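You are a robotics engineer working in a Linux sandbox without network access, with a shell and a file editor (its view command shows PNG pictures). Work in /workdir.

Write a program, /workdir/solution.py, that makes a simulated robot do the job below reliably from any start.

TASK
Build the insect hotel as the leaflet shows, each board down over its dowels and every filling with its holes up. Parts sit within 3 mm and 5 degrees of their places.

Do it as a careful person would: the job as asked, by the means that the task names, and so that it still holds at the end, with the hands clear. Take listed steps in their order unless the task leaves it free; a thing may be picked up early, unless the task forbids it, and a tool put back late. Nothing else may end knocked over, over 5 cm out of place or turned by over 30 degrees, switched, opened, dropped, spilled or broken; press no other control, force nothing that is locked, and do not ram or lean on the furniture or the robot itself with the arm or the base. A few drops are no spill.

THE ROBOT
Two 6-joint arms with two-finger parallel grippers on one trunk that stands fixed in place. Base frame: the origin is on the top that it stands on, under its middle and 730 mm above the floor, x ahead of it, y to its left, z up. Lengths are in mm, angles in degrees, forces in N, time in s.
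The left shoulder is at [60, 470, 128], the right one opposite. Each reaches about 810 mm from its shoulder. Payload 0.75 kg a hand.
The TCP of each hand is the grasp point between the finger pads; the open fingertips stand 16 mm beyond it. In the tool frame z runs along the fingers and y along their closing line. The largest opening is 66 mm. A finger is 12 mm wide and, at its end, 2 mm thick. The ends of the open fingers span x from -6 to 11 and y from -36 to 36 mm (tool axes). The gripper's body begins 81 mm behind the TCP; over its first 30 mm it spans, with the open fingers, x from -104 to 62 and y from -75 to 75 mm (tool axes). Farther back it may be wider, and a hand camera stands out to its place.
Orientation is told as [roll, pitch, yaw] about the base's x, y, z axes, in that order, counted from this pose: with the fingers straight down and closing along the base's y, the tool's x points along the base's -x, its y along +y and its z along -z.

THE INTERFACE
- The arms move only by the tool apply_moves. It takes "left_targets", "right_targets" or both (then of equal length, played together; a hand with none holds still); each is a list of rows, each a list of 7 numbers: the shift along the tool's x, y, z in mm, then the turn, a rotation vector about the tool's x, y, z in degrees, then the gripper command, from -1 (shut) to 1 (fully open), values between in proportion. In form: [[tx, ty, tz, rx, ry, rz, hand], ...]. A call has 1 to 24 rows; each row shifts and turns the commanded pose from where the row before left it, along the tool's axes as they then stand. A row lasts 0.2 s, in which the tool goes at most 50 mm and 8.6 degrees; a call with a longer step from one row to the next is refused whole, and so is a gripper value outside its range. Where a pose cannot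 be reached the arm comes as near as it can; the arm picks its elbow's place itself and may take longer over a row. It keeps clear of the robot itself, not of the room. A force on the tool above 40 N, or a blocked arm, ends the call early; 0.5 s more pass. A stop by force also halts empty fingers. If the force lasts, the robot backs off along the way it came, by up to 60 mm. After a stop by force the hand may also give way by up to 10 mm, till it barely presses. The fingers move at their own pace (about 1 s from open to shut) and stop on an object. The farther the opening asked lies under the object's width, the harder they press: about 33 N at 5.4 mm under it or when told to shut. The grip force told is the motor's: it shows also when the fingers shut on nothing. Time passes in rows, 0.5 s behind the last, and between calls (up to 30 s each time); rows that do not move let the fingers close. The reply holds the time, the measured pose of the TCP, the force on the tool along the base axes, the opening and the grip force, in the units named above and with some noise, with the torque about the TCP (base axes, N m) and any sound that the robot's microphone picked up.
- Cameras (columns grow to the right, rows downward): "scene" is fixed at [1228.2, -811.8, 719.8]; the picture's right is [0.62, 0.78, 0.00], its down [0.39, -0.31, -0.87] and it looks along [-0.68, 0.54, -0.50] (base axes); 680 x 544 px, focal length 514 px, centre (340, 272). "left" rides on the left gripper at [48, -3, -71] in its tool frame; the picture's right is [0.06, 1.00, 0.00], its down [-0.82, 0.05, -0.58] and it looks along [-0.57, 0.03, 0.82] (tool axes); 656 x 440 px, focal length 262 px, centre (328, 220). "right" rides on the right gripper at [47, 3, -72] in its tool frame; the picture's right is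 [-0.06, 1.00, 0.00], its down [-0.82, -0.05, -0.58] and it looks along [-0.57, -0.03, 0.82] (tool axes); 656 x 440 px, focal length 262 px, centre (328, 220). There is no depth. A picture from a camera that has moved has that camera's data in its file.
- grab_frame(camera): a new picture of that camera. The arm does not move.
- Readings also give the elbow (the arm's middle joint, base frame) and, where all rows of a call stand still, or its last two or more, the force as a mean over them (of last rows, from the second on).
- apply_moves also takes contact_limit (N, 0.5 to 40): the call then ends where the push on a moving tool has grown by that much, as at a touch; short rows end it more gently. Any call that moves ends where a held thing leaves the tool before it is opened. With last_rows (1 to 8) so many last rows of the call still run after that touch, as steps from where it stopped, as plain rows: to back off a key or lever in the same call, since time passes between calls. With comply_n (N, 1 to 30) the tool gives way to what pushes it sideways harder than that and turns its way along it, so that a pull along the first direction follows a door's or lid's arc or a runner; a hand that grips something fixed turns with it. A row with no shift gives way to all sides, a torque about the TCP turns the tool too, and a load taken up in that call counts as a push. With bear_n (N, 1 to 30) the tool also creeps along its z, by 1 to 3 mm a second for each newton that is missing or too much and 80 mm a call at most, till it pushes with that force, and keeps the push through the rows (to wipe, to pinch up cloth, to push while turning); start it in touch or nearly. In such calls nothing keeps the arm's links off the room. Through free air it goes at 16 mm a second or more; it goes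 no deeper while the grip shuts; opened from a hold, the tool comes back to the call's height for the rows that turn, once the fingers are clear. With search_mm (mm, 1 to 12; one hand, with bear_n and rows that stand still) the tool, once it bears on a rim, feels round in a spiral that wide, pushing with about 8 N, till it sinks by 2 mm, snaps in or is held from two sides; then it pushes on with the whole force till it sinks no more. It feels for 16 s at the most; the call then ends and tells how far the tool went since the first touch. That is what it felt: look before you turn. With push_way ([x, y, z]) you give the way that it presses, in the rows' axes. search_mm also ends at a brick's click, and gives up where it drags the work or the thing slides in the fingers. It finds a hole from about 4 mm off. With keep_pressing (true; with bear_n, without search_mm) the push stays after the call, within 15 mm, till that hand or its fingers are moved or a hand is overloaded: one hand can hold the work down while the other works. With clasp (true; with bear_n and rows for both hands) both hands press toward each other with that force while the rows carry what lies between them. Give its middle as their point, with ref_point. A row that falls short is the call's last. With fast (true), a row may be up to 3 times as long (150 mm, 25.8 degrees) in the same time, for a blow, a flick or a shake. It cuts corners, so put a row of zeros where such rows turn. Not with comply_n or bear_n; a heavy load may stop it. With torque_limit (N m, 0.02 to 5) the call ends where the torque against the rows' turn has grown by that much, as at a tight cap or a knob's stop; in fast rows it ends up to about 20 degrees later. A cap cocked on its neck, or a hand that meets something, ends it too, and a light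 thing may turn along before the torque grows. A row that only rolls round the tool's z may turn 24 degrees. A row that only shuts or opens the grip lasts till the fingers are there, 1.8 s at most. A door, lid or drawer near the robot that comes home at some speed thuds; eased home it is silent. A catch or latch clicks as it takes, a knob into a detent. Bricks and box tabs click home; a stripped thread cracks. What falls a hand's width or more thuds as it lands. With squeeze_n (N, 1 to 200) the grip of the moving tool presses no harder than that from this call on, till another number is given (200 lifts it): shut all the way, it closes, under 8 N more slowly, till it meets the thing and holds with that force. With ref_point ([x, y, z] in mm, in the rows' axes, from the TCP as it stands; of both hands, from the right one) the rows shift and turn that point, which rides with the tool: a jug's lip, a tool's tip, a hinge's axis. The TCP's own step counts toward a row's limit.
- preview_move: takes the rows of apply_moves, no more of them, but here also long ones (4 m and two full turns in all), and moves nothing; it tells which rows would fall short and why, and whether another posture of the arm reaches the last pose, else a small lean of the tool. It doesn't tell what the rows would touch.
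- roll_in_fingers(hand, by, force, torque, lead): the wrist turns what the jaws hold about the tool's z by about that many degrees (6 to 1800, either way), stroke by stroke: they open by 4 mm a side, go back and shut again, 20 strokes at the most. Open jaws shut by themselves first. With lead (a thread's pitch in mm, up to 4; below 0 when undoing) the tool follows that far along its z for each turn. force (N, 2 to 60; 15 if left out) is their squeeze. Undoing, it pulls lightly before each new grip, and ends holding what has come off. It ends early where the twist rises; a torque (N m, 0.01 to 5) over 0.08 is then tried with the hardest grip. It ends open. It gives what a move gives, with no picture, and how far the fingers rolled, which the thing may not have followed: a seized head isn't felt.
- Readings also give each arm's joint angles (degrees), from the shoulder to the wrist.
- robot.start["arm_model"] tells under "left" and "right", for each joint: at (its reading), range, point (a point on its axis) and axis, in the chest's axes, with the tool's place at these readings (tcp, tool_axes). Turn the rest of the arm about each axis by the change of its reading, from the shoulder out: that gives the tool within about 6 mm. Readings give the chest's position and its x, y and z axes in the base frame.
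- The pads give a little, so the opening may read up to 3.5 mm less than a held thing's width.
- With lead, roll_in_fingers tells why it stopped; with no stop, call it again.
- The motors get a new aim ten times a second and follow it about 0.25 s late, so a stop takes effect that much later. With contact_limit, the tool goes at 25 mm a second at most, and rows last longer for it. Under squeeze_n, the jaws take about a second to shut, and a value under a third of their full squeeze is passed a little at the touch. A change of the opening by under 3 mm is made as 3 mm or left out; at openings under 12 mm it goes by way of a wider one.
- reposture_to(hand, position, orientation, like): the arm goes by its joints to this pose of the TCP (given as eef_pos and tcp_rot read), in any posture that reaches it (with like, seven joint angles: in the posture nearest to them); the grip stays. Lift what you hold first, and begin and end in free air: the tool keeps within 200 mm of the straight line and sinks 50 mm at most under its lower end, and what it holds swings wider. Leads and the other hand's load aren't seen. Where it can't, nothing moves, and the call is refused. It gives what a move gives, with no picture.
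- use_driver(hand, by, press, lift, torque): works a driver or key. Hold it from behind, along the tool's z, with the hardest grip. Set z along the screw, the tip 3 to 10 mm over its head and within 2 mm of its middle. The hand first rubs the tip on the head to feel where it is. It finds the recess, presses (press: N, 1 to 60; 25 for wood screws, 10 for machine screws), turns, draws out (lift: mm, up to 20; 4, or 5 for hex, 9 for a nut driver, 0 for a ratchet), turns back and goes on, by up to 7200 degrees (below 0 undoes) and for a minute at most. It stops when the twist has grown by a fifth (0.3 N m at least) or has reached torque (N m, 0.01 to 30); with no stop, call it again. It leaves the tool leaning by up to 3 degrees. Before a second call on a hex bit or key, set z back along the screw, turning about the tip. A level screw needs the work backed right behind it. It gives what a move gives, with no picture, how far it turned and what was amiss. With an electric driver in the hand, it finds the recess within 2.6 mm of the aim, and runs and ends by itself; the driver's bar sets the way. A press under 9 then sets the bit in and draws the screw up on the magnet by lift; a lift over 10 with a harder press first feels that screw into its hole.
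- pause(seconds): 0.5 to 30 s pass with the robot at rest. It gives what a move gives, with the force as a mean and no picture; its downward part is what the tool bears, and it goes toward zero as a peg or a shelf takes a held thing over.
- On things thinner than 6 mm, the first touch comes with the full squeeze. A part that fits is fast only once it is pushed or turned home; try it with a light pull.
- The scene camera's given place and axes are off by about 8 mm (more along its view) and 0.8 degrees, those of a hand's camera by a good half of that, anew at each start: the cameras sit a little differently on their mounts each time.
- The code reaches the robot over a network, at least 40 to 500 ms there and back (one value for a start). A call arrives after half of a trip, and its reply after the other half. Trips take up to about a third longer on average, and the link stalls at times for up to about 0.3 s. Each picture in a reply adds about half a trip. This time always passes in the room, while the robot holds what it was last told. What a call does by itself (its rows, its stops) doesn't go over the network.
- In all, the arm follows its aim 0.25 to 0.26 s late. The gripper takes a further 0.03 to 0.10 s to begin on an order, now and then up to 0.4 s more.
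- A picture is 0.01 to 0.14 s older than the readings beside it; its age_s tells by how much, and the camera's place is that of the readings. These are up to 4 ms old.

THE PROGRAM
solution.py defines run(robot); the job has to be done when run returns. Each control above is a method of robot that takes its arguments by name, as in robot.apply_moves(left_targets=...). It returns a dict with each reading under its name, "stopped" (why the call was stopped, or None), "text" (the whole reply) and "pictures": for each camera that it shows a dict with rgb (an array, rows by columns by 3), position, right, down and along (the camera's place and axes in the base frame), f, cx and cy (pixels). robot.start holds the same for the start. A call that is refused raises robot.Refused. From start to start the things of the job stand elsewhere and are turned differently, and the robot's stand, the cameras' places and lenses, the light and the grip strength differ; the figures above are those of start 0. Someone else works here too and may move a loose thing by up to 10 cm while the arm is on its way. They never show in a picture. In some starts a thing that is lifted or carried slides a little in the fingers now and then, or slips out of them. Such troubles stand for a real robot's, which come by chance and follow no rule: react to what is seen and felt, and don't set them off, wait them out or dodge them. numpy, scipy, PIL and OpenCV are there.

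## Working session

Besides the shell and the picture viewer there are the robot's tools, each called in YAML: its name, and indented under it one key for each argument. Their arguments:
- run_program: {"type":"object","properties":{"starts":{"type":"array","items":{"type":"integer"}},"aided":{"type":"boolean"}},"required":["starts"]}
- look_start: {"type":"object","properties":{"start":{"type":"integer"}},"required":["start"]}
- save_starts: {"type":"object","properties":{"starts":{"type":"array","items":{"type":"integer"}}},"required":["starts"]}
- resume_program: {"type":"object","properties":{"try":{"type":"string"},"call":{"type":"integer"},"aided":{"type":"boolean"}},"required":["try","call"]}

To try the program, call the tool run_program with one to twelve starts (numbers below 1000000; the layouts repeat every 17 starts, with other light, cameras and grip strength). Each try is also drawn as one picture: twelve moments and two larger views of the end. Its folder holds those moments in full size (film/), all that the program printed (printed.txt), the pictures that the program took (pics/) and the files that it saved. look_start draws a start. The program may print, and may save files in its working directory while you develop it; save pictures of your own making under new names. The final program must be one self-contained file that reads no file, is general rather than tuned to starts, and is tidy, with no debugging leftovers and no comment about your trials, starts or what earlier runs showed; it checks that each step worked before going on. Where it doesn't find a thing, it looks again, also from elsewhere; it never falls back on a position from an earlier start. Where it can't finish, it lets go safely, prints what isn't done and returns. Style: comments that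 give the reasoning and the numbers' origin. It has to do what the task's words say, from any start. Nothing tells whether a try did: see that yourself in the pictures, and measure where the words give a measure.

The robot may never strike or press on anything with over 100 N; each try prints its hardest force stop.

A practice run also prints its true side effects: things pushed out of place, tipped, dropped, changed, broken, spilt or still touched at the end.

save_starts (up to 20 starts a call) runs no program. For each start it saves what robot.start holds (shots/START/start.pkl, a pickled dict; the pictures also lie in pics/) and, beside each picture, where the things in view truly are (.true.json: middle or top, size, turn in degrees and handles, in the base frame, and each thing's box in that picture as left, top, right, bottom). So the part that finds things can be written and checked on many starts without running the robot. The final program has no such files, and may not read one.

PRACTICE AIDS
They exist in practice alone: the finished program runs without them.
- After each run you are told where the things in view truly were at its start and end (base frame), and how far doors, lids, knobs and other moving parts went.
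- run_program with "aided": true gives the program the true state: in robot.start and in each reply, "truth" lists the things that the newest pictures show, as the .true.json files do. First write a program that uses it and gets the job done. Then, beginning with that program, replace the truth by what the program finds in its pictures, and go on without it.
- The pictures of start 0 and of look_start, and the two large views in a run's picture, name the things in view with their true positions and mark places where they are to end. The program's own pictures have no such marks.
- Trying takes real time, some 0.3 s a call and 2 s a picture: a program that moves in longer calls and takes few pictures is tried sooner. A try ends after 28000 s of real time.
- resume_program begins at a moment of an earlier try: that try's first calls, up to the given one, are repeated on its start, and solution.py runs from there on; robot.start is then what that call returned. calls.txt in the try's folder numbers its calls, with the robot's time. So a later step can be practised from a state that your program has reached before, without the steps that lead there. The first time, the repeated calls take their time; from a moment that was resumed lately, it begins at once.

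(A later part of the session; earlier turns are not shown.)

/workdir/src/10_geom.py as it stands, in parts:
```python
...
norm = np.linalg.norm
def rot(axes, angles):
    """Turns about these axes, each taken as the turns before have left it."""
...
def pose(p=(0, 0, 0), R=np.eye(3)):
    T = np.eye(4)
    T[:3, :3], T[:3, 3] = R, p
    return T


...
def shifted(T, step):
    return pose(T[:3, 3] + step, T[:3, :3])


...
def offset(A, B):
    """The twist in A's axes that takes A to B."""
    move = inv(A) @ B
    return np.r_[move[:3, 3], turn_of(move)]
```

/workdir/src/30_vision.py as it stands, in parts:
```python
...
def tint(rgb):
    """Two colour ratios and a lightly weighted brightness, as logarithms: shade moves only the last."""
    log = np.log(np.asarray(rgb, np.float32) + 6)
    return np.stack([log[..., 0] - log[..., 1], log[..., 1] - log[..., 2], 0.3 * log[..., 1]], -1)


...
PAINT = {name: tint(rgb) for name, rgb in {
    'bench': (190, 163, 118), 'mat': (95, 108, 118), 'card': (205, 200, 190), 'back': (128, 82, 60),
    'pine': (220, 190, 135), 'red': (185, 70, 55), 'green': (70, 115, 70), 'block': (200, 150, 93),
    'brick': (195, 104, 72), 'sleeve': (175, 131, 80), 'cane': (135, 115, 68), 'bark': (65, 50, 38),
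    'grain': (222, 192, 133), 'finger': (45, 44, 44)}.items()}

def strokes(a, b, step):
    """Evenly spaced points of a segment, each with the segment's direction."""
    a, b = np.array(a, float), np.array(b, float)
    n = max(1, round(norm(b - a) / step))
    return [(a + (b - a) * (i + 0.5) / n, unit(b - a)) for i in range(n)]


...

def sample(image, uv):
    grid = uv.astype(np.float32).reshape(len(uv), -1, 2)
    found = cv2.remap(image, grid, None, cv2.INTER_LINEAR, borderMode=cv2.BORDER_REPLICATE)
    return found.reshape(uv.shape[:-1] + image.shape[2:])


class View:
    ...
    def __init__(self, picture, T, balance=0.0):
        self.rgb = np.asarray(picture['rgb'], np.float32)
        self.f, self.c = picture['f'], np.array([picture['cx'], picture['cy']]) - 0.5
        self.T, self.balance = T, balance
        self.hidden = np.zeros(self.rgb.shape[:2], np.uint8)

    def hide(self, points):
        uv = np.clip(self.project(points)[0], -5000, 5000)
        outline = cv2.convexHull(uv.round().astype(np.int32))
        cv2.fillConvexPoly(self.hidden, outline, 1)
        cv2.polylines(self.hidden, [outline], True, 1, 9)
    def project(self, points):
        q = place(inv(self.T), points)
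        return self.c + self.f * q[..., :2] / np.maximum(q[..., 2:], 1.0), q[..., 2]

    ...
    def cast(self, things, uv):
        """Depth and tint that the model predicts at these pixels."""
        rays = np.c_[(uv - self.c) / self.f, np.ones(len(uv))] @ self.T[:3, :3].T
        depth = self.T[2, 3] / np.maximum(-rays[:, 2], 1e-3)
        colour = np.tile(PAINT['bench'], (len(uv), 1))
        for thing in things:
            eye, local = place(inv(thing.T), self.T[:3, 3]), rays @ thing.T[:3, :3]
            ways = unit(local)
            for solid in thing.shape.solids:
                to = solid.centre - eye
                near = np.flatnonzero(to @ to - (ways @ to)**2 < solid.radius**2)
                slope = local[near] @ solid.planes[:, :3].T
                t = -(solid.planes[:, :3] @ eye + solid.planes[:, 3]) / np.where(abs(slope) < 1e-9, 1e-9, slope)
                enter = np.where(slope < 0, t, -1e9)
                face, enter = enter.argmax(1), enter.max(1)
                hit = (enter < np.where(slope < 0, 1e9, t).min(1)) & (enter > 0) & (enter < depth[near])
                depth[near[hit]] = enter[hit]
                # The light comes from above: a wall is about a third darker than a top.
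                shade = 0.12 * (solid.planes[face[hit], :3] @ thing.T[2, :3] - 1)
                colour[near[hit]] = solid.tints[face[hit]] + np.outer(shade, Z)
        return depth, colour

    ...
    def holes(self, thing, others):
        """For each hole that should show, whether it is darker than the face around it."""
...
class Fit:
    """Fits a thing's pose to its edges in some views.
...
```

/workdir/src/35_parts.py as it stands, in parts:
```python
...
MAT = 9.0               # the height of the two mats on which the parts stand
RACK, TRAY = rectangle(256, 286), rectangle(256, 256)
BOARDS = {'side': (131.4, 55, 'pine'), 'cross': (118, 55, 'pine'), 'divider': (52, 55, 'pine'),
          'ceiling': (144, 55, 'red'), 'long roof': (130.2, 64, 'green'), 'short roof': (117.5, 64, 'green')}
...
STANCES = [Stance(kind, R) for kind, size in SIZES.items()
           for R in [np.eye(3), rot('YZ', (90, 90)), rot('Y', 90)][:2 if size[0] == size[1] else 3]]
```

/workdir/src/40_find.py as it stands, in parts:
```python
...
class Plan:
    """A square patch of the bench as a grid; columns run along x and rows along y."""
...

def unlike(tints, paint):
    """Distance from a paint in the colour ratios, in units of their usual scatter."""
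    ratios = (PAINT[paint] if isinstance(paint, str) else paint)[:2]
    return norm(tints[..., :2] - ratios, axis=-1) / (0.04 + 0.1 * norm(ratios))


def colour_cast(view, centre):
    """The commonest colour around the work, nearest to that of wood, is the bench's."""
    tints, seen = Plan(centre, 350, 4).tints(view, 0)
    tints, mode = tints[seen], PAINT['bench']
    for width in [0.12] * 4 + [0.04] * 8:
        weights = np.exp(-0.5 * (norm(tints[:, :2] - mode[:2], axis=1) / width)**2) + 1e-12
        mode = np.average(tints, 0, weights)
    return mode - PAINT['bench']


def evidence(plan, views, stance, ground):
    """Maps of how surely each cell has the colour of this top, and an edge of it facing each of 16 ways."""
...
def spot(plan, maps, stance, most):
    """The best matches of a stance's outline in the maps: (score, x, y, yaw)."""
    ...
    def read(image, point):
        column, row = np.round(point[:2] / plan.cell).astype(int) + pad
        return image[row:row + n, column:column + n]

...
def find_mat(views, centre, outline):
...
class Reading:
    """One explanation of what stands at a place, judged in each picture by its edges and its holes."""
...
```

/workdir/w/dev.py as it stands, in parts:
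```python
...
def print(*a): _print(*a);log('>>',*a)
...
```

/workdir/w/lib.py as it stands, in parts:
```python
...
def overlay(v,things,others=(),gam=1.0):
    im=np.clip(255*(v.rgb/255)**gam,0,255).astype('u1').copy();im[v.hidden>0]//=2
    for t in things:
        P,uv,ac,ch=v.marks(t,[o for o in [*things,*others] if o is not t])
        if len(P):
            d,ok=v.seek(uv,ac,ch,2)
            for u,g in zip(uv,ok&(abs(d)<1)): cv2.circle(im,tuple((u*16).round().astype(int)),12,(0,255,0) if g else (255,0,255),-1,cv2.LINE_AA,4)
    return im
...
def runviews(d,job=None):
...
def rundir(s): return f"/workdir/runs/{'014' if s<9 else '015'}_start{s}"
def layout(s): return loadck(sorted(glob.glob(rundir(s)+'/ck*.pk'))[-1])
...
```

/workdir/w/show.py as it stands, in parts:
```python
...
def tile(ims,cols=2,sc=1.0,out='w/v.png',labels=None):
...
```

```bash
cd /workdir; cat w/mk.sh w/dev.py w/lib.py w/show.py w/e1.py w/e3.py w/t8.py w/t9.py; ls runs shots | head -120
```

```text
#!/bin/bash
# mk.sh experiment.py [checkpoint]
cd /workdir; cat src/*.py w/dev.py $1 > solution.py; echo "RESUME='/workdir/$2'" >> solution.py; python3 -m py_compile solution.py && echo ok

# ===== dev harness =====
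import pickle,sys,types,os,time
np.set_printoptions(suppress=True,precision=1,linewidth=190)
_m=types.ModuleType(__name__);_m.__dict__.update(globals());sys.modules[__name__]=_m
LOG=None
def log(*a):
    global LOG
    if LOG is None: LOG=open('log.txt','w',buffering=1)
    _print(f'[{Spy.n} {Spy.t:.0f}s]',*a,file=LOG)
_print=print
def print(*a): _print(*a);log('>>',*a)
class Spy:
    n=0;t=0;last=None
    def __init__(s,r): s.r=r;s.start=r.start;s.Refused=r.Refused
    def __getattr__(s,name):
        def f(**k):
            Spy.last=r=getattr(s.r,name)(**k);Spy.n+=1;Spy.t=r.get('clock',Spy.t)
            extra=[l for l in r['text'].split('\n') if not l.startswith(('left_','right_','clock','chest','taken')) and 'joints allow' not in l]
            if r.get('stopped') or extra: log('TEXT',r.get('stopped'),extra)
            return r
        return f
    def __reduce__(s): return (int,())
_m.Spy=Spy
def overlay(v,things,others=()):
    im=np.clip(v.rgb,0,255).astype('u1').copy()
    for t in things:
        P,uv,ac,ch=v.marks(t,[o for o in [*things,*others] if o is not t])
        if len(P):
            d,ok=v.seek(uv,ac,ch,2)
            for u,g in zip(uv,ok&(abs(d)<1)): cv2.circle(im,tuple((u*16).round().astype(int)),12,(0,255,0) if g else (255,0,255),-1,cv2.LINE_AA,4)
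    return im
_refit=refit;_k=[0]
def refit(thing,views,others,spread,*a,**k):
    f=_refit(thing,views,others,spread,*a,**k);_k[0]+=1;name=f'{Spy.n:04d}_{_k[0]%10}'
    log('fit',name,thing.kind,offset(thing.T,f.T),f.count,round(f.share,2))
    os.makedirs('ov',exist_ok=True);cv2.imwrite(f'ov/{name}.jpg',overlay(views[-1],[Thing(thing.shape,f.T)],[o for o in others if o is not thing])[...,::-1])
    return f
_follow=Arm.follow
def follow(s,path,*a,**k):
    r=_follow(s,path,*a,**k);log(s.side[0],sys._getframe(1).f_code.co_name,len(path),s.T[:3,3].round(),'err',twist_to(s.pose_at(path[-1]),s.T),'dq',(100*(s.q-path[-1])).round().astype(int),'F',s.force,'op',s.opening,r or '');return r
Arm.follow=follow
SHOTS=[]
_view=Arm.view
def _snap(s,_o=Arm.snap):
    r=_o(s);SHOTS.append((Spy.n,s.side,r[1].copy(),r[2],s.pose_at(r[1]),s.mount.copy(),s.balance.copy()));pickle.dump(SHOTS,open('shots.pk','wb'));return r
Arm.snap=_snap
def save(job):
    pickle.dump(job,open(f'ck{Spy.n:04d}.pk','wb'));log('CHECKPOINT',Spy.n)
def start(robot):
    spy=Spy(robot);_m.__dict__.update(globals());sys.modules[__name__]=_m
    if robot.start.get('clock',9)<0.1 and len(robot.start.get('pictures',{}))==3: return Job(spy),True
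    job=pickle.load(open(RESUME,'rb'));job.robot=job.left.robot=job.right.robot=spy;Spy.n=int(RESUME[-7:-3])
    return job,False
import sys,pickle,glob,time; sys.path.insert(0,'/workdir/w')
for f in sorted(glob.glob('/workdir/src/*.py')): exec(compile(open(f).read(),f,'exec'))
import show
np.set_printoptions(suppress=True,precision=2,linewidth=170)
def overlay(v,things,others=(),gam=1.0):
    im=np.clip(255*(v.rgb/255)**gam,0,255).astype('u1').copy();im[v.hidden>0]//=2
    for t in things:
        P,uv,ac,ch=v.marks(t,[o for o in [*things,*others] if o is not t])
        if len(P):
            d,ok=v.seek(uv,ac,ch,2)
            for u,g in zip(uv,ok&(abs(d)<1)): cv2.circle(im,tuple((u*16).round().astype(int)),12,(0,255,0) if g else (255,0,255),-1,cv2.LINE_AA,4)
    return im
import json,os
from PIL import Image
class Spy: pass
def loadck(p):
    import types
    class U(pickle.Unpickler):
        def find_class(s,m,n):
            return globals()[n] if n in globals() and not m.startswith(('numpy','scipy','builtins')) else super().find_class(m,n)
    return U(open(p,'rb')).load()
def runviews(d,job=None):
    S=pickle.load(open(d+'/shots.pk','rb'));P=sorted(f for f in glob.glob(d+'/pics/*.png') if 'scene' not in f and '/000_' not in f)[-len(S):]
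    out={}
    for (n,side,q,op,T,mount,bal),f in zip(S,P):
        j=json.load(open(f[:-3]+'json'));pic=dict(rgb=np.array(Image.open(f).convert('RGB')),f=j.get('f',261.7),cx=328,cy=220)
        if job: a=getattr(job,side);T=a.pose_at(q);mount=a.mount;bal=a.balance
        v=View(pic,T@mount,bal)
        for hull in FINGER_HULLS:
            for p in both_fingers(hull,op): v.hide(place(T,p))
        v.side=side;v.tool=T;v.opening=op;out[n]=v
    return out
def truth(s):
    L=json.load(open(f'/workdir/shots/{s%17}/pics/000_scene.true.json'));return L if isinstance(L,list) else L['things']
BW={'side':2,'cross':2,'divider':2,'ceiling':1,'long roof':1,'short roof':1};FW=dict(block=2,brick=2,reeds=4,log=1)
def tell(found,s):
    L=truth(s)
    for t in found:
        c=place(t.T,SIZES[t.kind][2]/2*Z);m=min(L,key=lambda l:norm(l['centre']-c));d=c-m['centre']
        print(f"  {t.kind:10s}",c.round(),'tilt',round(np.degrees(np.arccos(t.T[2,2]))),np.round(t.score,2),(m['name'],d.round().tolist(),m['tilt']) if norm(d)<30 else '-')
LAY=[0,1,2,3,4,6,7,8,9,10,11,12,13,14,15,16]
def rundir(s): return f"/workdir/runs/{'014' if s<9 else '015'}_start{s}"
def layout(s): return loadck(sorted(glob.glob(rundir(s)+'/ck*.pk'))[-1])
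def topdown(job,extra=(),sc=0.36):
    im=np.full((int(900*sc),int(1150*sc),3),235,'u1');px=lambda p:(np.c_[575-p[:,1],800-p[:,0]]*sc).round().astype('i4')
    col=lambda t:tuple(int(c) for c in (lambda g:(np.exp(g+t[0]),np.exp(g),np.exp(g-t[1])))(t[2]/0.3))
    for t in [*job.mats,job.leaflet,POST,job.hotel,*job.loose]:
        if t:
          for so in t.shape.solids: h=cv2.convexHull(px(place(t.T,so.points)));cv2.fillConvexPoly(im,h,col(so.tints[np.argmax(so.planes[:,2])]));cv2.polylines(im,[h],True,(0,0,0))
    for P,c in extra: cv2.polylines(im,[px(np.array(P))],True,c)
    for sh in SHOULDER.values(): cv2.circle(im,tuple(px(sh[None])[0]),int(100*sc),(0,0,0));cv2.circle(im,tuple(px(sh[None])[0]),int(575*sc),(150,150,255))
    return im
import sys,pickle,numpy as np,cv2
from PIL import Image
def load(f):
    if f.endswith('.pkl'):
        d=pickle.load(open(f,'rb')); return list(d['pictures'].values())[0]['rgb']
    return np.array(Image.open(f).convert('RGB'))
def tile(ims,cols=2,sc=1.0,out='w/v.png',labels=None):
    ims=[cv2.resize(i,None,fx=sc,fy=sc,interpolation=cv2.INTER_CUBIC if sc>=1 else cv2.INTER_AREA) for i in ims]
    h=max(i.shape[0] for i in ims);w=max(i.shape[1] for i in ims)
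    rows=(len(ims)+cols-1)//cols
    o=np.zeros((rows*h,cols*w,3),np.uint8)
    for k,i in enumerate(ims):
        i=i.copy()
        if labels: cv2.putText(i,str(labels[k]),(4,16),0,0.5,(255,255,0),1)
        o[k//cols*h:k//cols*h+i.shape[0],k%cols*w:k%cols*w+i.shape[1]]=i
    Image.fromarray(o).save(out)
if __name__=='__main__':
    cols=int(sys.argv[1]);sc=float(sys.argv[2]);F=sys.argv[3:]
    tile([load(f) for f in F],cols,sc,labels=[f.split('/')[-1] for f in F])
def run(robot):
    job,new=start(robot)
    if new:
        job.prepare();save(job)
        print(job.misfits.std(0),[(a.offsets,offset(MOUNT[a.side],a.mount),round(a.fingers.share,2)) for a in(job.right,job.left)],place(job.hotel.T,[0,44.8,0]),job.leaflet.T[:3,3],[(t.kind,np.round(t.score,2)) for t in job.loose])
    for step in WALLS[:2]:
        for kind,T in step:
            print(kind,job.fit_board(kind,T));save(job)
BW={'side':2,'cross':2,'divider':2,'ceiling':1,'long roof':1,'short roof':1};FW=dict(block=2,brick=2,reeds=4,log=1)
def run(robot):
    job,new=start(robot)
    job.prepare();job.n=[Spy.n]
    job.search(job.right,BW,job.places[0]);job.n.append(Spy.n);job.park(job.right)
    job.search(job.left,FW,job.places[1]);job.n.append(Spy.n);job.park(job.left);save(job)
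    print(len(job.loose),job.n)
exec(open('/workdir/w/lib.py').read())
from collections import Counter
ims=[]
for s in LAY:
    job=layout(s);c=Counter(t.kind for t in job.loose);W={**BW,**FW};L=truth(s)
    miss={k:c[k]-n for k,n in W.items() if c[k]!=n};bad=[]
    for t in job.loose:
        cc=place(t.T,SIZES[t.kind][2]/2*Z);m=min(L,key=lambda l:norm(l['centre']-cc));tl=np.degrees(np.arccos(t.T[2,2]))
        if norm(cc-m['centre'])<25:
            if t.kind.rstrip('s') not in m['name'] or abs(tl-m['tilt'])>7: bad.append((t.kind,m['name'],int(tl),m['tilt']))
        elif t.kind not in ROUND or (7<tl<80 or tl>100): bad.append((t.kind,cc.round().tolist(),int(tl)))
    print(s,miss,bad,'hot',(place(job.hotel.T,[0,44.8,12])-L[0]['centre']).round()[:2],'mis',job.misfits.std().round(1),len(job.sightings),[round(min(t.score[1] for t in job.loose),2)],[np.ptp(m.shape.foot,axis=0)[:2].round().tolist() for m in job.mats])
    ims.append(topdown(job))
show.tile(ims,4,0.9,labels=LAY)
exec(open('/workdir/w/lib.py').read())
from collections import Counter
ims=[]
for a in sys.argv[1:]:
    s,k=int(a[:-1]),'rf'.index(a[-1]);job=layout(s);V=runviews(rundir(s),job);vs=[V[n] for n in V if job.n[k]<n<=job.n[k+1]][:int(os.environ.get('N',4))]
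    t0=time.time();mat=find_mat(vs,job.places[k],(RACK,TRAY)[k]);W=(BW,FW)[k]
    F=survey(vs,W,[job.hotel,job.leaflet,POST,mat],mat.T[:3,3],260);c=Counter(t.kind for t in F)
    print(a,len(vs),round(time.time()-t0,1),{k:c[k]-n for k,n in W.items() if c[k]!=n},[(t.kind,int(np.degrees(np.arccos(t.T[2,2])))) for t in F if t.T[2,2]<.99],min(round(t.score[1],2) for t in F))
    if os.environ.get('TELL'): tell(F,s)
    ims+=[overlay(v,F+[mat])[:300,100:556] for v in vs[:4]]
if len(ims)<=16: show.tile(ims,4,0.85)
runs:
002_start1
003_start0
004_start0
005_start0
006_start1
006_start2
007_start2
008_start2
009_start2
010_start2
011_start2
012_start2
013_start15
014_start0
014_start1
014_start2
014_start3
014_start4
014_start6
014_start7
014_start8
015_start10
015_start11
015_start12
015_start13
015_start14
015_start15
015_start16
015_start9
016_start2

shots:
0
1
10
11
12
13
14
15
16
2
3
4
6
7
8
9
```

View /workdir/start0/pics/000_scene.png

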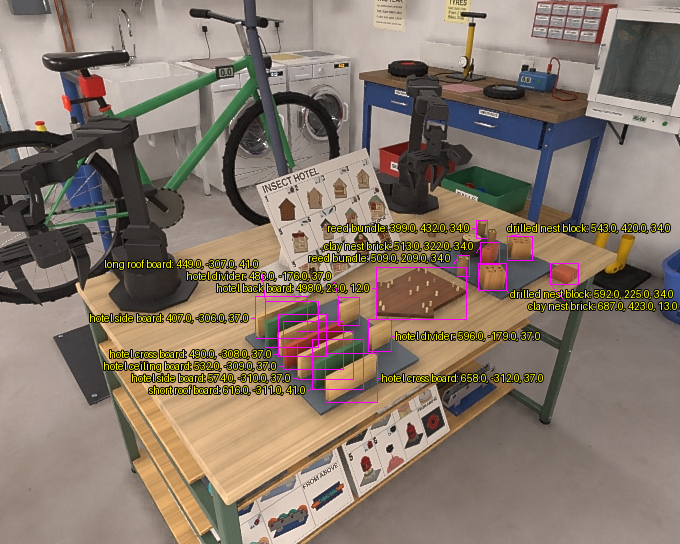

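```bash
cd /workdir; python3 w/t8.py; cat shots/0/pics/000_scene.true.json | head -c 1500; ls runs/012_start2 runs/016_start2; cat w/e4.py
```

```text
0 {'cross': -1} [] hot [9. 0.] mis 0.9 14 [0.72] [[258.0, 289.0], [256.0, 260.0]]
1 {} [] hot [-2.  4.] mis 0.6 14 [0.63] [[255.0, 285.0], [254.0, 256.0]]
2 {} [] hot [-7.  4.] mis 1.1 12 [0.65] [[258.0, 287.0], [258.0, 259.0]]
3 {} [] hot [-8. -0.] mis 1.0 14 [0.64] [[257.0, 287.0], [254.0, 256.0]]
4 {} [] hot [ 5. -0.] mis 0.9 14 [0.81] [[258.0, 285.0], [259.0, 255.0]]
6 {'reeds': -1} [] hot [5. 4.] mis 0.5 14 [0.66] [[256.0, 287.0], [256.0, 257.0]]
7 {} [] hot [-5. -2.] mis 1.1 14 [0.81] [[256.0, 285.0], [259.0, 258.0]]
8 {} [('brick', 'clay nest brick', 178, 0)] hot [4. 2.] mis 0.9 12 [0.73] [[256.0, 286.0], [257.0, 255.0]]
9 {'side': 1, 'cross': -1} [('side', [564.0, -124.0, -6.0], 87)] hot [4. 2.] mis 0.8 14 [0.6] [[286.0, 257.0], [254.0, 256.0]]
10 {'cross': -1} [] hot [ 5. -3.] mis 0.8 14 [0.62] [[290.0, 258.0], [256.0, 256.0]]
11 {'divider': 1} [('divider', [353.0, -126.0, -3.0], 91)] hot [ 1. -1.] mis 1.0 14 [0.63] [[130.0, 285.0], [257.0, 258.0]]
12 {} [] hot [-4.  0.] mis 0.7 14 [0.65] [[286.0, 257.0], [254.0, 258.0]]
13 {} [('side', [67.0, -52.0, -7.0], 96)] hot [-5.  4.] mis 0.9 12 [0.67] [[257.0, 286.0], [257.0, 259.0]]
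14 {} [] hot [ 3. -5.] mis 0.8 14 [0.63] [[286.0, 256.0], [256.0, 256.0]]
15 {} [] hot [ 1. -8.] mis 0.7 14 [0.6] [[286.0, 256.0], [256.0, 258.0]]
16 {} [] hot [-7.  1.] mis 0.7 13 [0.75] [[256.0, 286.0], [256.0, 256.0]]
{"time_s": 0.0, "things": [{"name": "hotel back board", "centre": [498.0, 23.0, 12.0], "size": [196.0, 246.0, 24.0], "yaw": -178.0, "tilt": 0, "foot_top_z": [0.0, 24.0], "box": [376, 267, 466, 319]}, {"name": "hotel side board", "centre": [574.0, -310.0, 37.0], "size": [131.0, 12.0, 55.0], "yaw": 88.0, "tilt": 0, "foot_top_z": [9.0, 64.0], "box": [297, 331, 353, 379]}, {"name": "hotel side board", "centre": [407.0, -306.0, 37.0], "size": [131.0, 12.0, 55.0], "yaw": 88.0, "tilt": 0, "foot_top_z": [9.0, 64.0], "box": [255, 296, 307, 338]}, {"name": "hotel cross board", "centre": [490.0, -308.0, 37.0], "size": [118.0, 12.0, 55.0], "yaw": 88.0, "tilt": 0, "foot_top_z": [9.0, 64.0], "box": [278, 314, 326, 356]}, {"name": "hotel cross board", "centre": [658.0, -312.0, 37.0], "size": [118.0, 12.0, 55.0], "yaw": 88.0, "tilt": 0, "foot_top_z": [9.0, 64.0], "box": [325, 353, 377, 402]}, {"name": "hotel divider", "centre": [596.0, -179.0, 37.0], "size": [52.0, 12.0, 55.0], "yaw": 88.0, "tilt": 0, "foot_top_z": [9.0, 64.0], "box": [368, 319, 391, 351]}, {"name": "hotel divider", "centre": [486.0, -176.0, 37.0], "size": [52.0, 12.0, 55.0], "yaw": 88.0, "tilt": 0, "foot_top_z": [9.0, 64.0], "box": [338, 297, 359, 325]}, {"name": "hotel ceiling board", "centre": [532.0, -309.0, 37.0], "size": [144.0, 12.0, 55.0], "yaw": 88.0, "tilt": 0, "foot_top_z": [9.0, 64.0], "box": [283, 321, 343, 369]}, {"name": "long roof board", "centre": [449.0, -307.0, 41.0], "size": [130.0, 12.0, 64.0], "yaw": 88runs/012_start2:
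calls.txt
ck0046.pk
ck0081.pk
ck0119.pk
ck0162.pk
film
film.png
log.txt
ov
pics
printed.txt
shots.pk
solution.py

runs/016_start2:
calls.txt
film
film.png
log.txt
pics
printed.txt
solution.py
def run(robot):
    job,new=start(robot);arm=job.right
    T=tool(np.array([580,-470,130.]),20,25);arm.travel(T,[POST]);arm.settle(T,tries=1)
    way=arm.way.copy();c=arm.aim.copy();out=[]
    def series(name,seq,n=7):
        Q=[]
        for i in range(n): arm.send(seq(i));Q.append(arm.q.copy())
        P=np.array([twist_to(arm.pose_at(Q[-1]),arm.pose_at(q)) for q in Q[1:]]);print(name,'dq sd',(100*np.std(Q[1:],0)).round(),'pose sd',(100*P.std(0)).round(),'mean-c',(100*(np.mean(Q[1:],0)-c)).round())
    b=way*(0.15+0.35*PLAY);p=2*PLAY*way
    series('same',lambda i:[c-p,c-p-b,c-p-b,c-b,c-b/2,c,c,c])
    series('onestep',lambda i:[c-p-2*b,c-p-2*b,c,c,c])
    series('slow',lambda i:[c-p-2*b,c-p-2*b]+[c-(p+2*b)*k for k in (.6,.4,.3,.22,.15,.1,.05,0,0,0)])
    series('dither',lambda i:[c+(p+b)*k*(-1)**j for j,k in enumerate(np.linspace(.9,0.1,9)) for _ in (0,1)]+[c,c,c])
    up=lambda h:arm.joints_for(shifted(arm.pose_at(c),h*Z))
    series('updown',lambda i:[up(20),up(40),up(40),up(25),up(15),up(8),up(4),c,c,c])
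    series('hold',lambda i:[c,c,c])
    arm.send([c-p-2*b,c-p-2*b,c,c,c])
    for j in (0,2):
        L=[]
        for i in range(8):
            q0=arm.q.copy();a=arm.aim+0.04*way[j]*np.eye(6)[j];arm.send([a,a,a]);L.append((100*(arm.q-q0)).round().astype(int).tolist())
        print('step',j,way[j],L)
```

View /workdir/w/v.png

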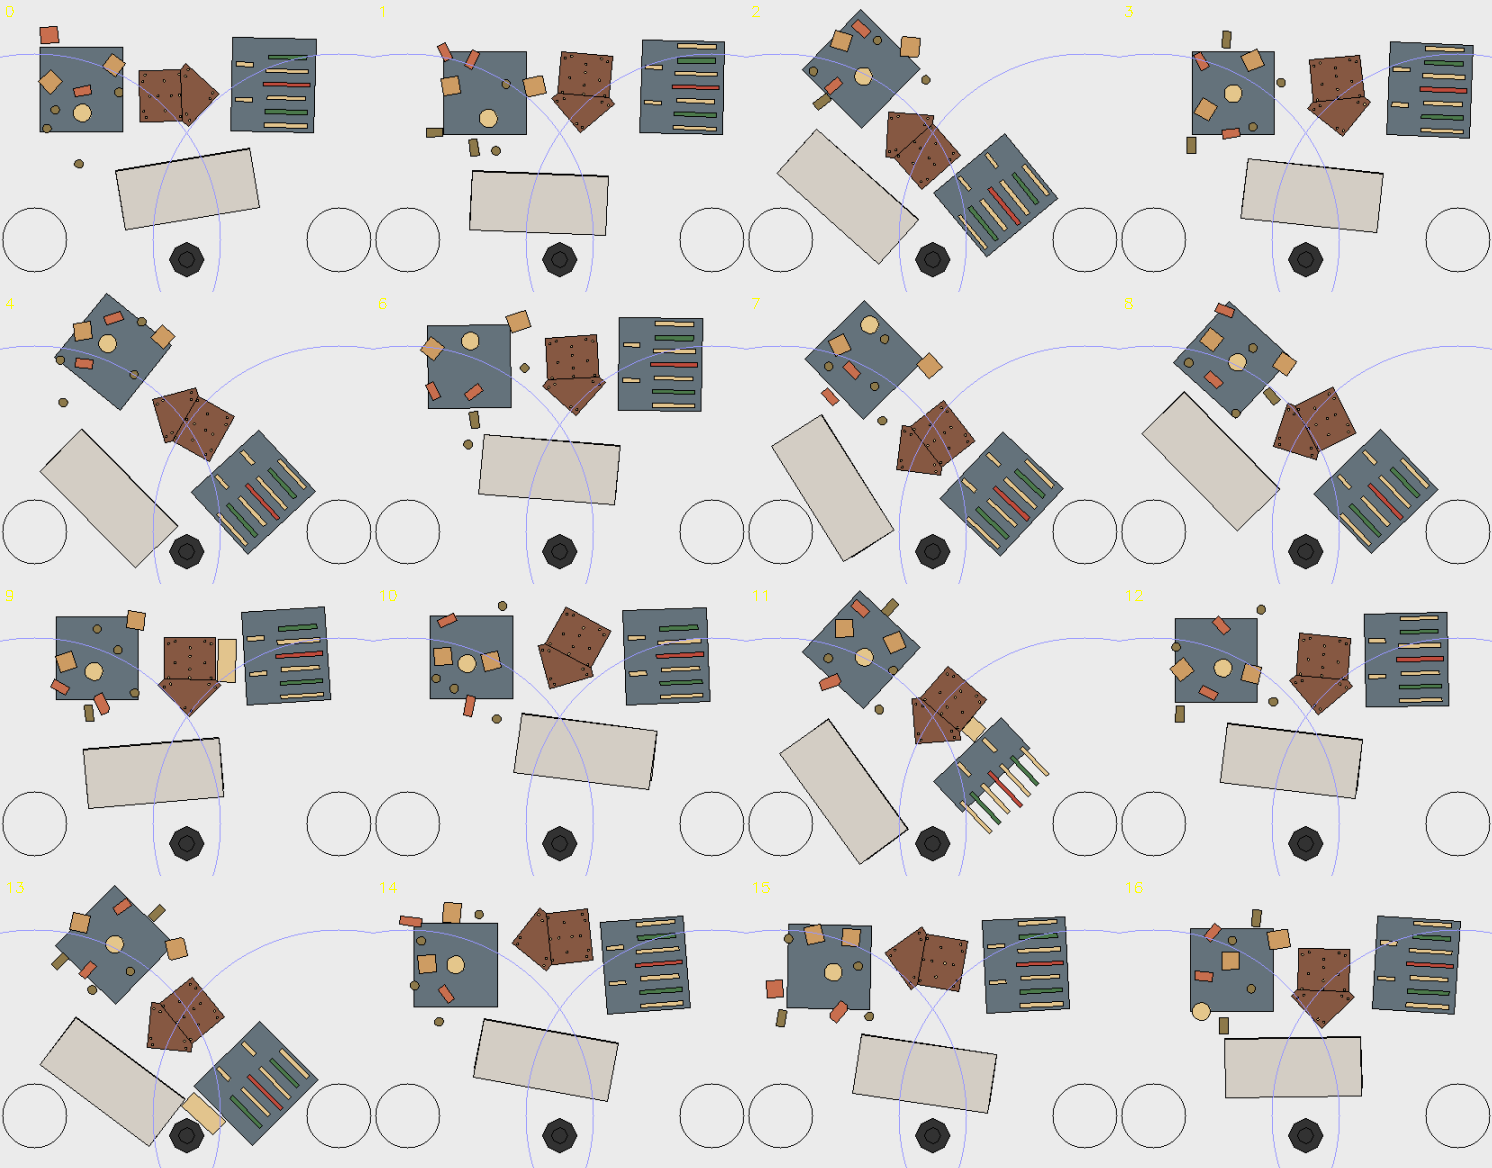

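```bash
cd /workdir; cat > w/t10.py <<'E'
exec(open('/workdir/w/lib.py').read())
ims=[]
for s in (0,9,10):
    job=layout(s);V=runviews(rundir(s),job);vs=[V[n] for n in V if job.n[0]<n<=job.n[1]]
    roof=max((t for t in job.loose if 'roof' in t.kind),key=lambda t:t.T[0,3]);d=roof.T[:3,1]*np.sign(roof.T[0,1])
    T=shifted(roof.T,42*d);mat=find_mat(vs,job.places[0],RACK)
    known=[t for t in job.loose if t.kind in BOARDS and t.T[2,2]>.9]+[mat]
    for N in (4,8):
        r=Reading('cross',T,vs[:N],known);print(s,N,round(r.share,2),r.count,r.whole,r.good,offset(T,r.thing.T))
        plan=Plan(mat.T[:3,3],260,2);st=[x for x in STANCES if x.kind=='cross'][0]
        print('  ',T[:2,3],np.round(spot(plan,evidence(plan,vs[:N],st,MAT),st,8),2).tolist())
    print([round(Fit(r.thing,[v],known,(1,1,1,.3,.3,.3),(3,2)).share,2) for v in vs])
    for v in (vs[1],vs[3],vs[6]):
        u=v.project(r.thing.T[None,:3,3])[0][0].astype(int);x=np.clip(u[0]-80,0,496);y=np.clip(u[1]-60,0,340);ims.append(overlay(v,[r.thing],known)[y:y+100,x:x+160])
show.tile(ims,3,2.4)
E
python3 w/t10.py
```

```text
0 4 0.6 355 True True [-0.55  1.57  0.88  0.11 -0.2  -0.  ]
   [ 666.15 -311.57] [[0.51, 499.08, -305.08, 90.32], [0.47, 583.08, -303.08, 90.32], [0.46, 665.08, -313.08, 87.1], [0.41, 583.08, -319.08, 87.1], [0.39, 415.08, -299.08, 90.32], [0.36, 415.08, -313.08, 87.1], [0.31, 611.08, -15.08, 177.42], [0.3, 607.08, -149.08, 170.97]]
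0 8 0.6 674 True False [-0.5   1.07 -0.59  0.87  0.26 -0.34]
   [ 666.15 -311.57] [[0.58, 499.08, -309.08, 87.1], [0.53, 665.08, -313.08, 87.1], [0.5, 583.08, -301.08, 90.32], [0.47, 583.08, -317.08, 87.1], [0.46, 415.08, -299.08, 90.32], [0.41, 415.08, -313.08, 87.1], [0.31, 605.08, -149.08, 87.1], [0.27, 555.08, -139.08, 158.06]]
[0.55, 0.69, 0.53, 0.61, 0.0, 0.58, 0.52, 0.7]
9 4 0.54 351 True False [-0.54  0.5  -0.39  0.1   0.3  -0.32]
   [ 709.05 -339.33] [[0.53, 540.76, -349.77, 93.55], [0.45, 624.76, -337.77, 93.55], [0.44, 624.76, -353.77, 93.55], [0.44, 708.76, -339.77, 90.32], [0.35, 456.76, -347.77, 93.55], [0.34, 522.76, -189.77, 93.55], [0.31, 630.76, -185.77, 96.77], [0.31, 542.76, -335.77, 93.55]]
9 8 0.55 673 True False [-0.18 -0.27  0.49 -1.25  0.04 -0.18]
   [ 709.05 -339.33] [[0.58, 540.76, -349.77, 93.55], [0.58, 706.76, -339.77, 90.32], [0.5, 624.76, -353.77, 93.55], [0.5, 624.76, -337.77, 93.55], [0.42, 458.76, -347.77, 96.77], [0.39, 520.76, -189.77, 93.55], [0.39, 456.76, -363.77, 93.55], [0.33, 630.76, -185.77, 96.77]]
[0.53, 0.5, 0.52, 0.62, 0.0, 0.54, 0.59, 0.53]
10 4 0.55 390 True False [ 0.37 -1.56  2.18 -2.46 -0.42  0.35]
   [ 705.48 -365.82] [[0.54, 539.48, -374.42, 93.55], [0.48, 707.48, -366.42, 90.32], [0.46, 623.48, -362.42, 93.55], [0.45, 623.48, -378.42, 93.55], [0.38, 455.48, -370.42, 93.55], [0.36, 455.48, -384.42, 90.32], [0.34, 521.48, -210.42, 93.55], [0.29, 635.48, -210.42, 90.32]]
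10 8 0.56 724 True False [-0.51 -1.57  2.12 -2.27  0.54 -0.45]
   [ 705.48 -365.82] [[0.61, 539.48, -372.42, 90.32], [0.58, 707.48, -366.42, 90.32], [0.5, 623.48, -360.42, 93.55], [0.49, 623.48, -378.42, 90.32], [0.45, 455.48, -370.42, 93.55], [0.43, 455.48, -384.42, 90.32], [0.38, 523.48, -210.42, 90.32], [0.34, 635.48, -208.42, 87.1]]
[0.53, 0.59, 0.56, 0.57, 0.0, 0.53, 0.57, 0.55]
```

View /workdir/w/v.png

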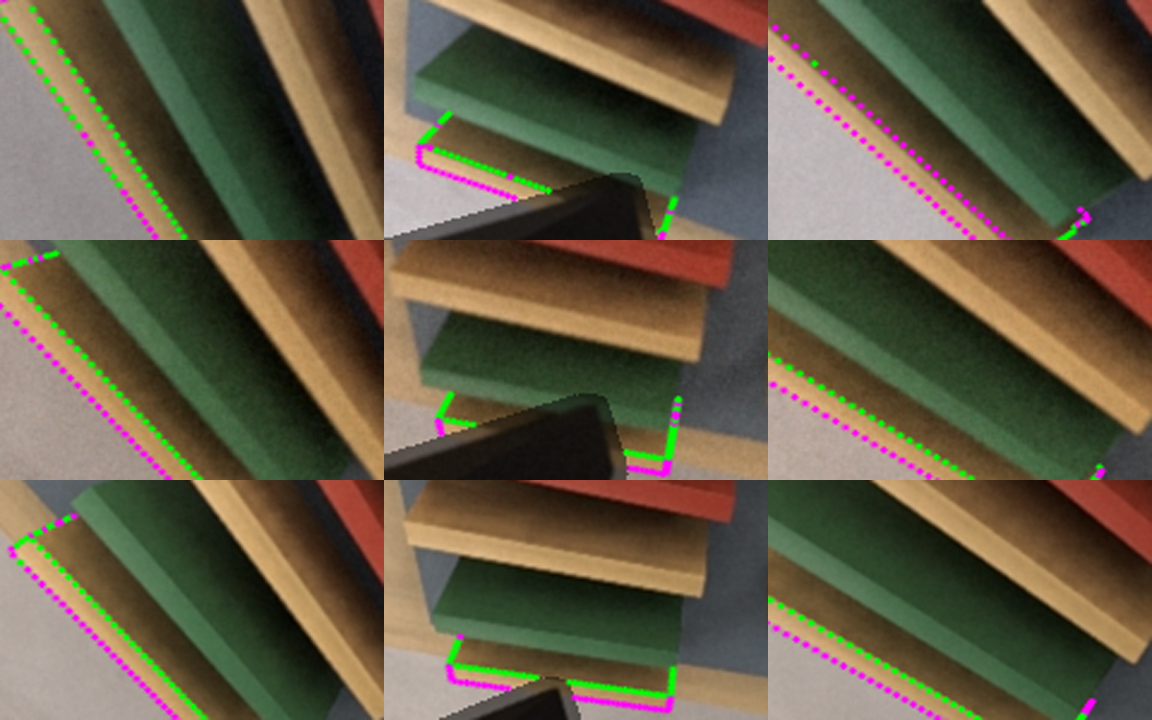

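```bash
cd /workdir; python3 - <<'E'
import re
p='src/30_vision.py';s=open(p).read()
s=s.replace('''def strokes(a, b, step):''','''def unlike(tints, paint):
    """Distance from a paint in the colour ratios, in units of their usual scatter."""
    ratios = (PAINT[paint] if isinstance(paint, str) else paint)[:2]
    return norm(tints[..., :2] - ratios, axis=-1) / (0.04 + 0.1 * norm(ratios))


def strokes(a, b, step):''',1)
s=s.replace('''        self.hidden = np.zeros(self.rgb.shape[:2], np.uint8)
''','''        self.hidden = np.zeros(self.rgb.shape[:2], np.uint8)
        # Beyond the bench's edge, things stand against the pale floor and not against wood.
        tints = tint(cv2.blur(self.rgb, (3, 3))) - balance
        pale = (unlike(tints, 'card') < 2.6) & (tints[..., 2] > PAINT['bench'][2] - 0.15)
        self.pale = cv2.dilate(cv2.erode(np.float32(pale), np.ones((3, 3))), np.ones((11, 11)))
''',1)
s=s.replace('''        colour = np.tile(PAINT['bench'], (len(uv), 1))
''','''        colour = np.where(sample(self.pale, uv)[:, None] > 0.5, PAINT['card'], PAINT['bench'])
''',1)
s=s.replace('''def sample(image, uv):
''','''def sample(image, uv):
    if not len(uv):
        return np.zeros(uv.shape[:-1] + image.shape[2:])
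''',1)
open(p,'w').write(s)
p='src/40_find.py';s=open(p).read()
a=s.index('def unlike(');b=s.index('def colour_cast');s=s[:a]+s[b:]
open(p,'w').write(s)
E
python3 w/t10.py | grep -v '^  '; python3 w/t9.py 6f 8f 13r 11r 9r
```

```text
0 4 0.89 357 True True [-0.64 -0.25  0.12 -0.42  0.2   0.71]
0 8 0.9 699 True True [-1.67 -2.42 -0.7  -1.93  2.33 -1.29]
[1.0, 0.83, 0.95, 0.93, 0.0, 0.92, 0.99, 0.75]
9 4 0.92 354 True True [-0.35 -0.22  0.13 -0.99  0.02 -0.31]
9 8 0.95 668 True True [-0.33 -0.31  0.56 -1.34  0.23 -0.39]
[1.0, 0.87, 0.93, 0.94, 0.0, 0.97, 0.97, 0.98]
10 4 0.95 387 True True [ 0.07 -1.29  2.02 -2.09  0.12 -0.31]
10 8 0.97 706 True True [-0.49 -1.48  1.73 -1.87  0.6  -0.72]
[1.0, 0.91, 0.96, 1.0, 0.0, 0.99, 0.97, 1.0]
6f 4 8.0 {'reeds': -1} [('reeds', 91), ('block', 12)] 0.72
8f 4 7.4 {} [('brick', 178), ('reeds', 91)] 0.73
13r 4 17.7 {'side': -1} [] 0.82
11r 4 12.0 {} [] 0.81
9r 4 13.0 {} [] 0.66
```

```bash
cd /workdir; cat > w/t10.py <<'E'
exec(open('/workdir/w/lib.py').read())
s=8;job=layout(s);V=runviews(rundir(s),job);vs=[V[n] for n in V if job.n[1]<n<=job.n[2]]
b=[t for t in job.loose if t.kind=='brick' and t.T[2,2]<0][0];b.T=b.T@pose(50*Z,rot('X',180))
print([v.holes(b,[]).astype(int).tolist() for v in vs],[round(norm(v.T[:3,3]-b.T[:3,3])) for v in vs])
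E
python3 w/t10.py; python3 w/t9.py 13r; python3 - <<'E'
exec(open('/workdir/w/lib.py').read())
job=layout(13);V=runviews(rundir(13),job);vs=[V[n] for n in V if job.n[0]<n<=job.n[1]]
show.tile([overlay(v,[t for t in job.loose if t.kind in BOARDS]) for v in vs[:6]],3,0.7)
E
```

```text
[[0, 0, 0, 1, 0, 1, 0, 0], [0, 0, 0, 0, 1], [1, 1, 1, 0, 1, 1, 1, 1], [0, 0, 0, 0, 0, 1]] [484, 460, 414, 428]
13r 4 15.6 {'side': -1} [] 0.82
```

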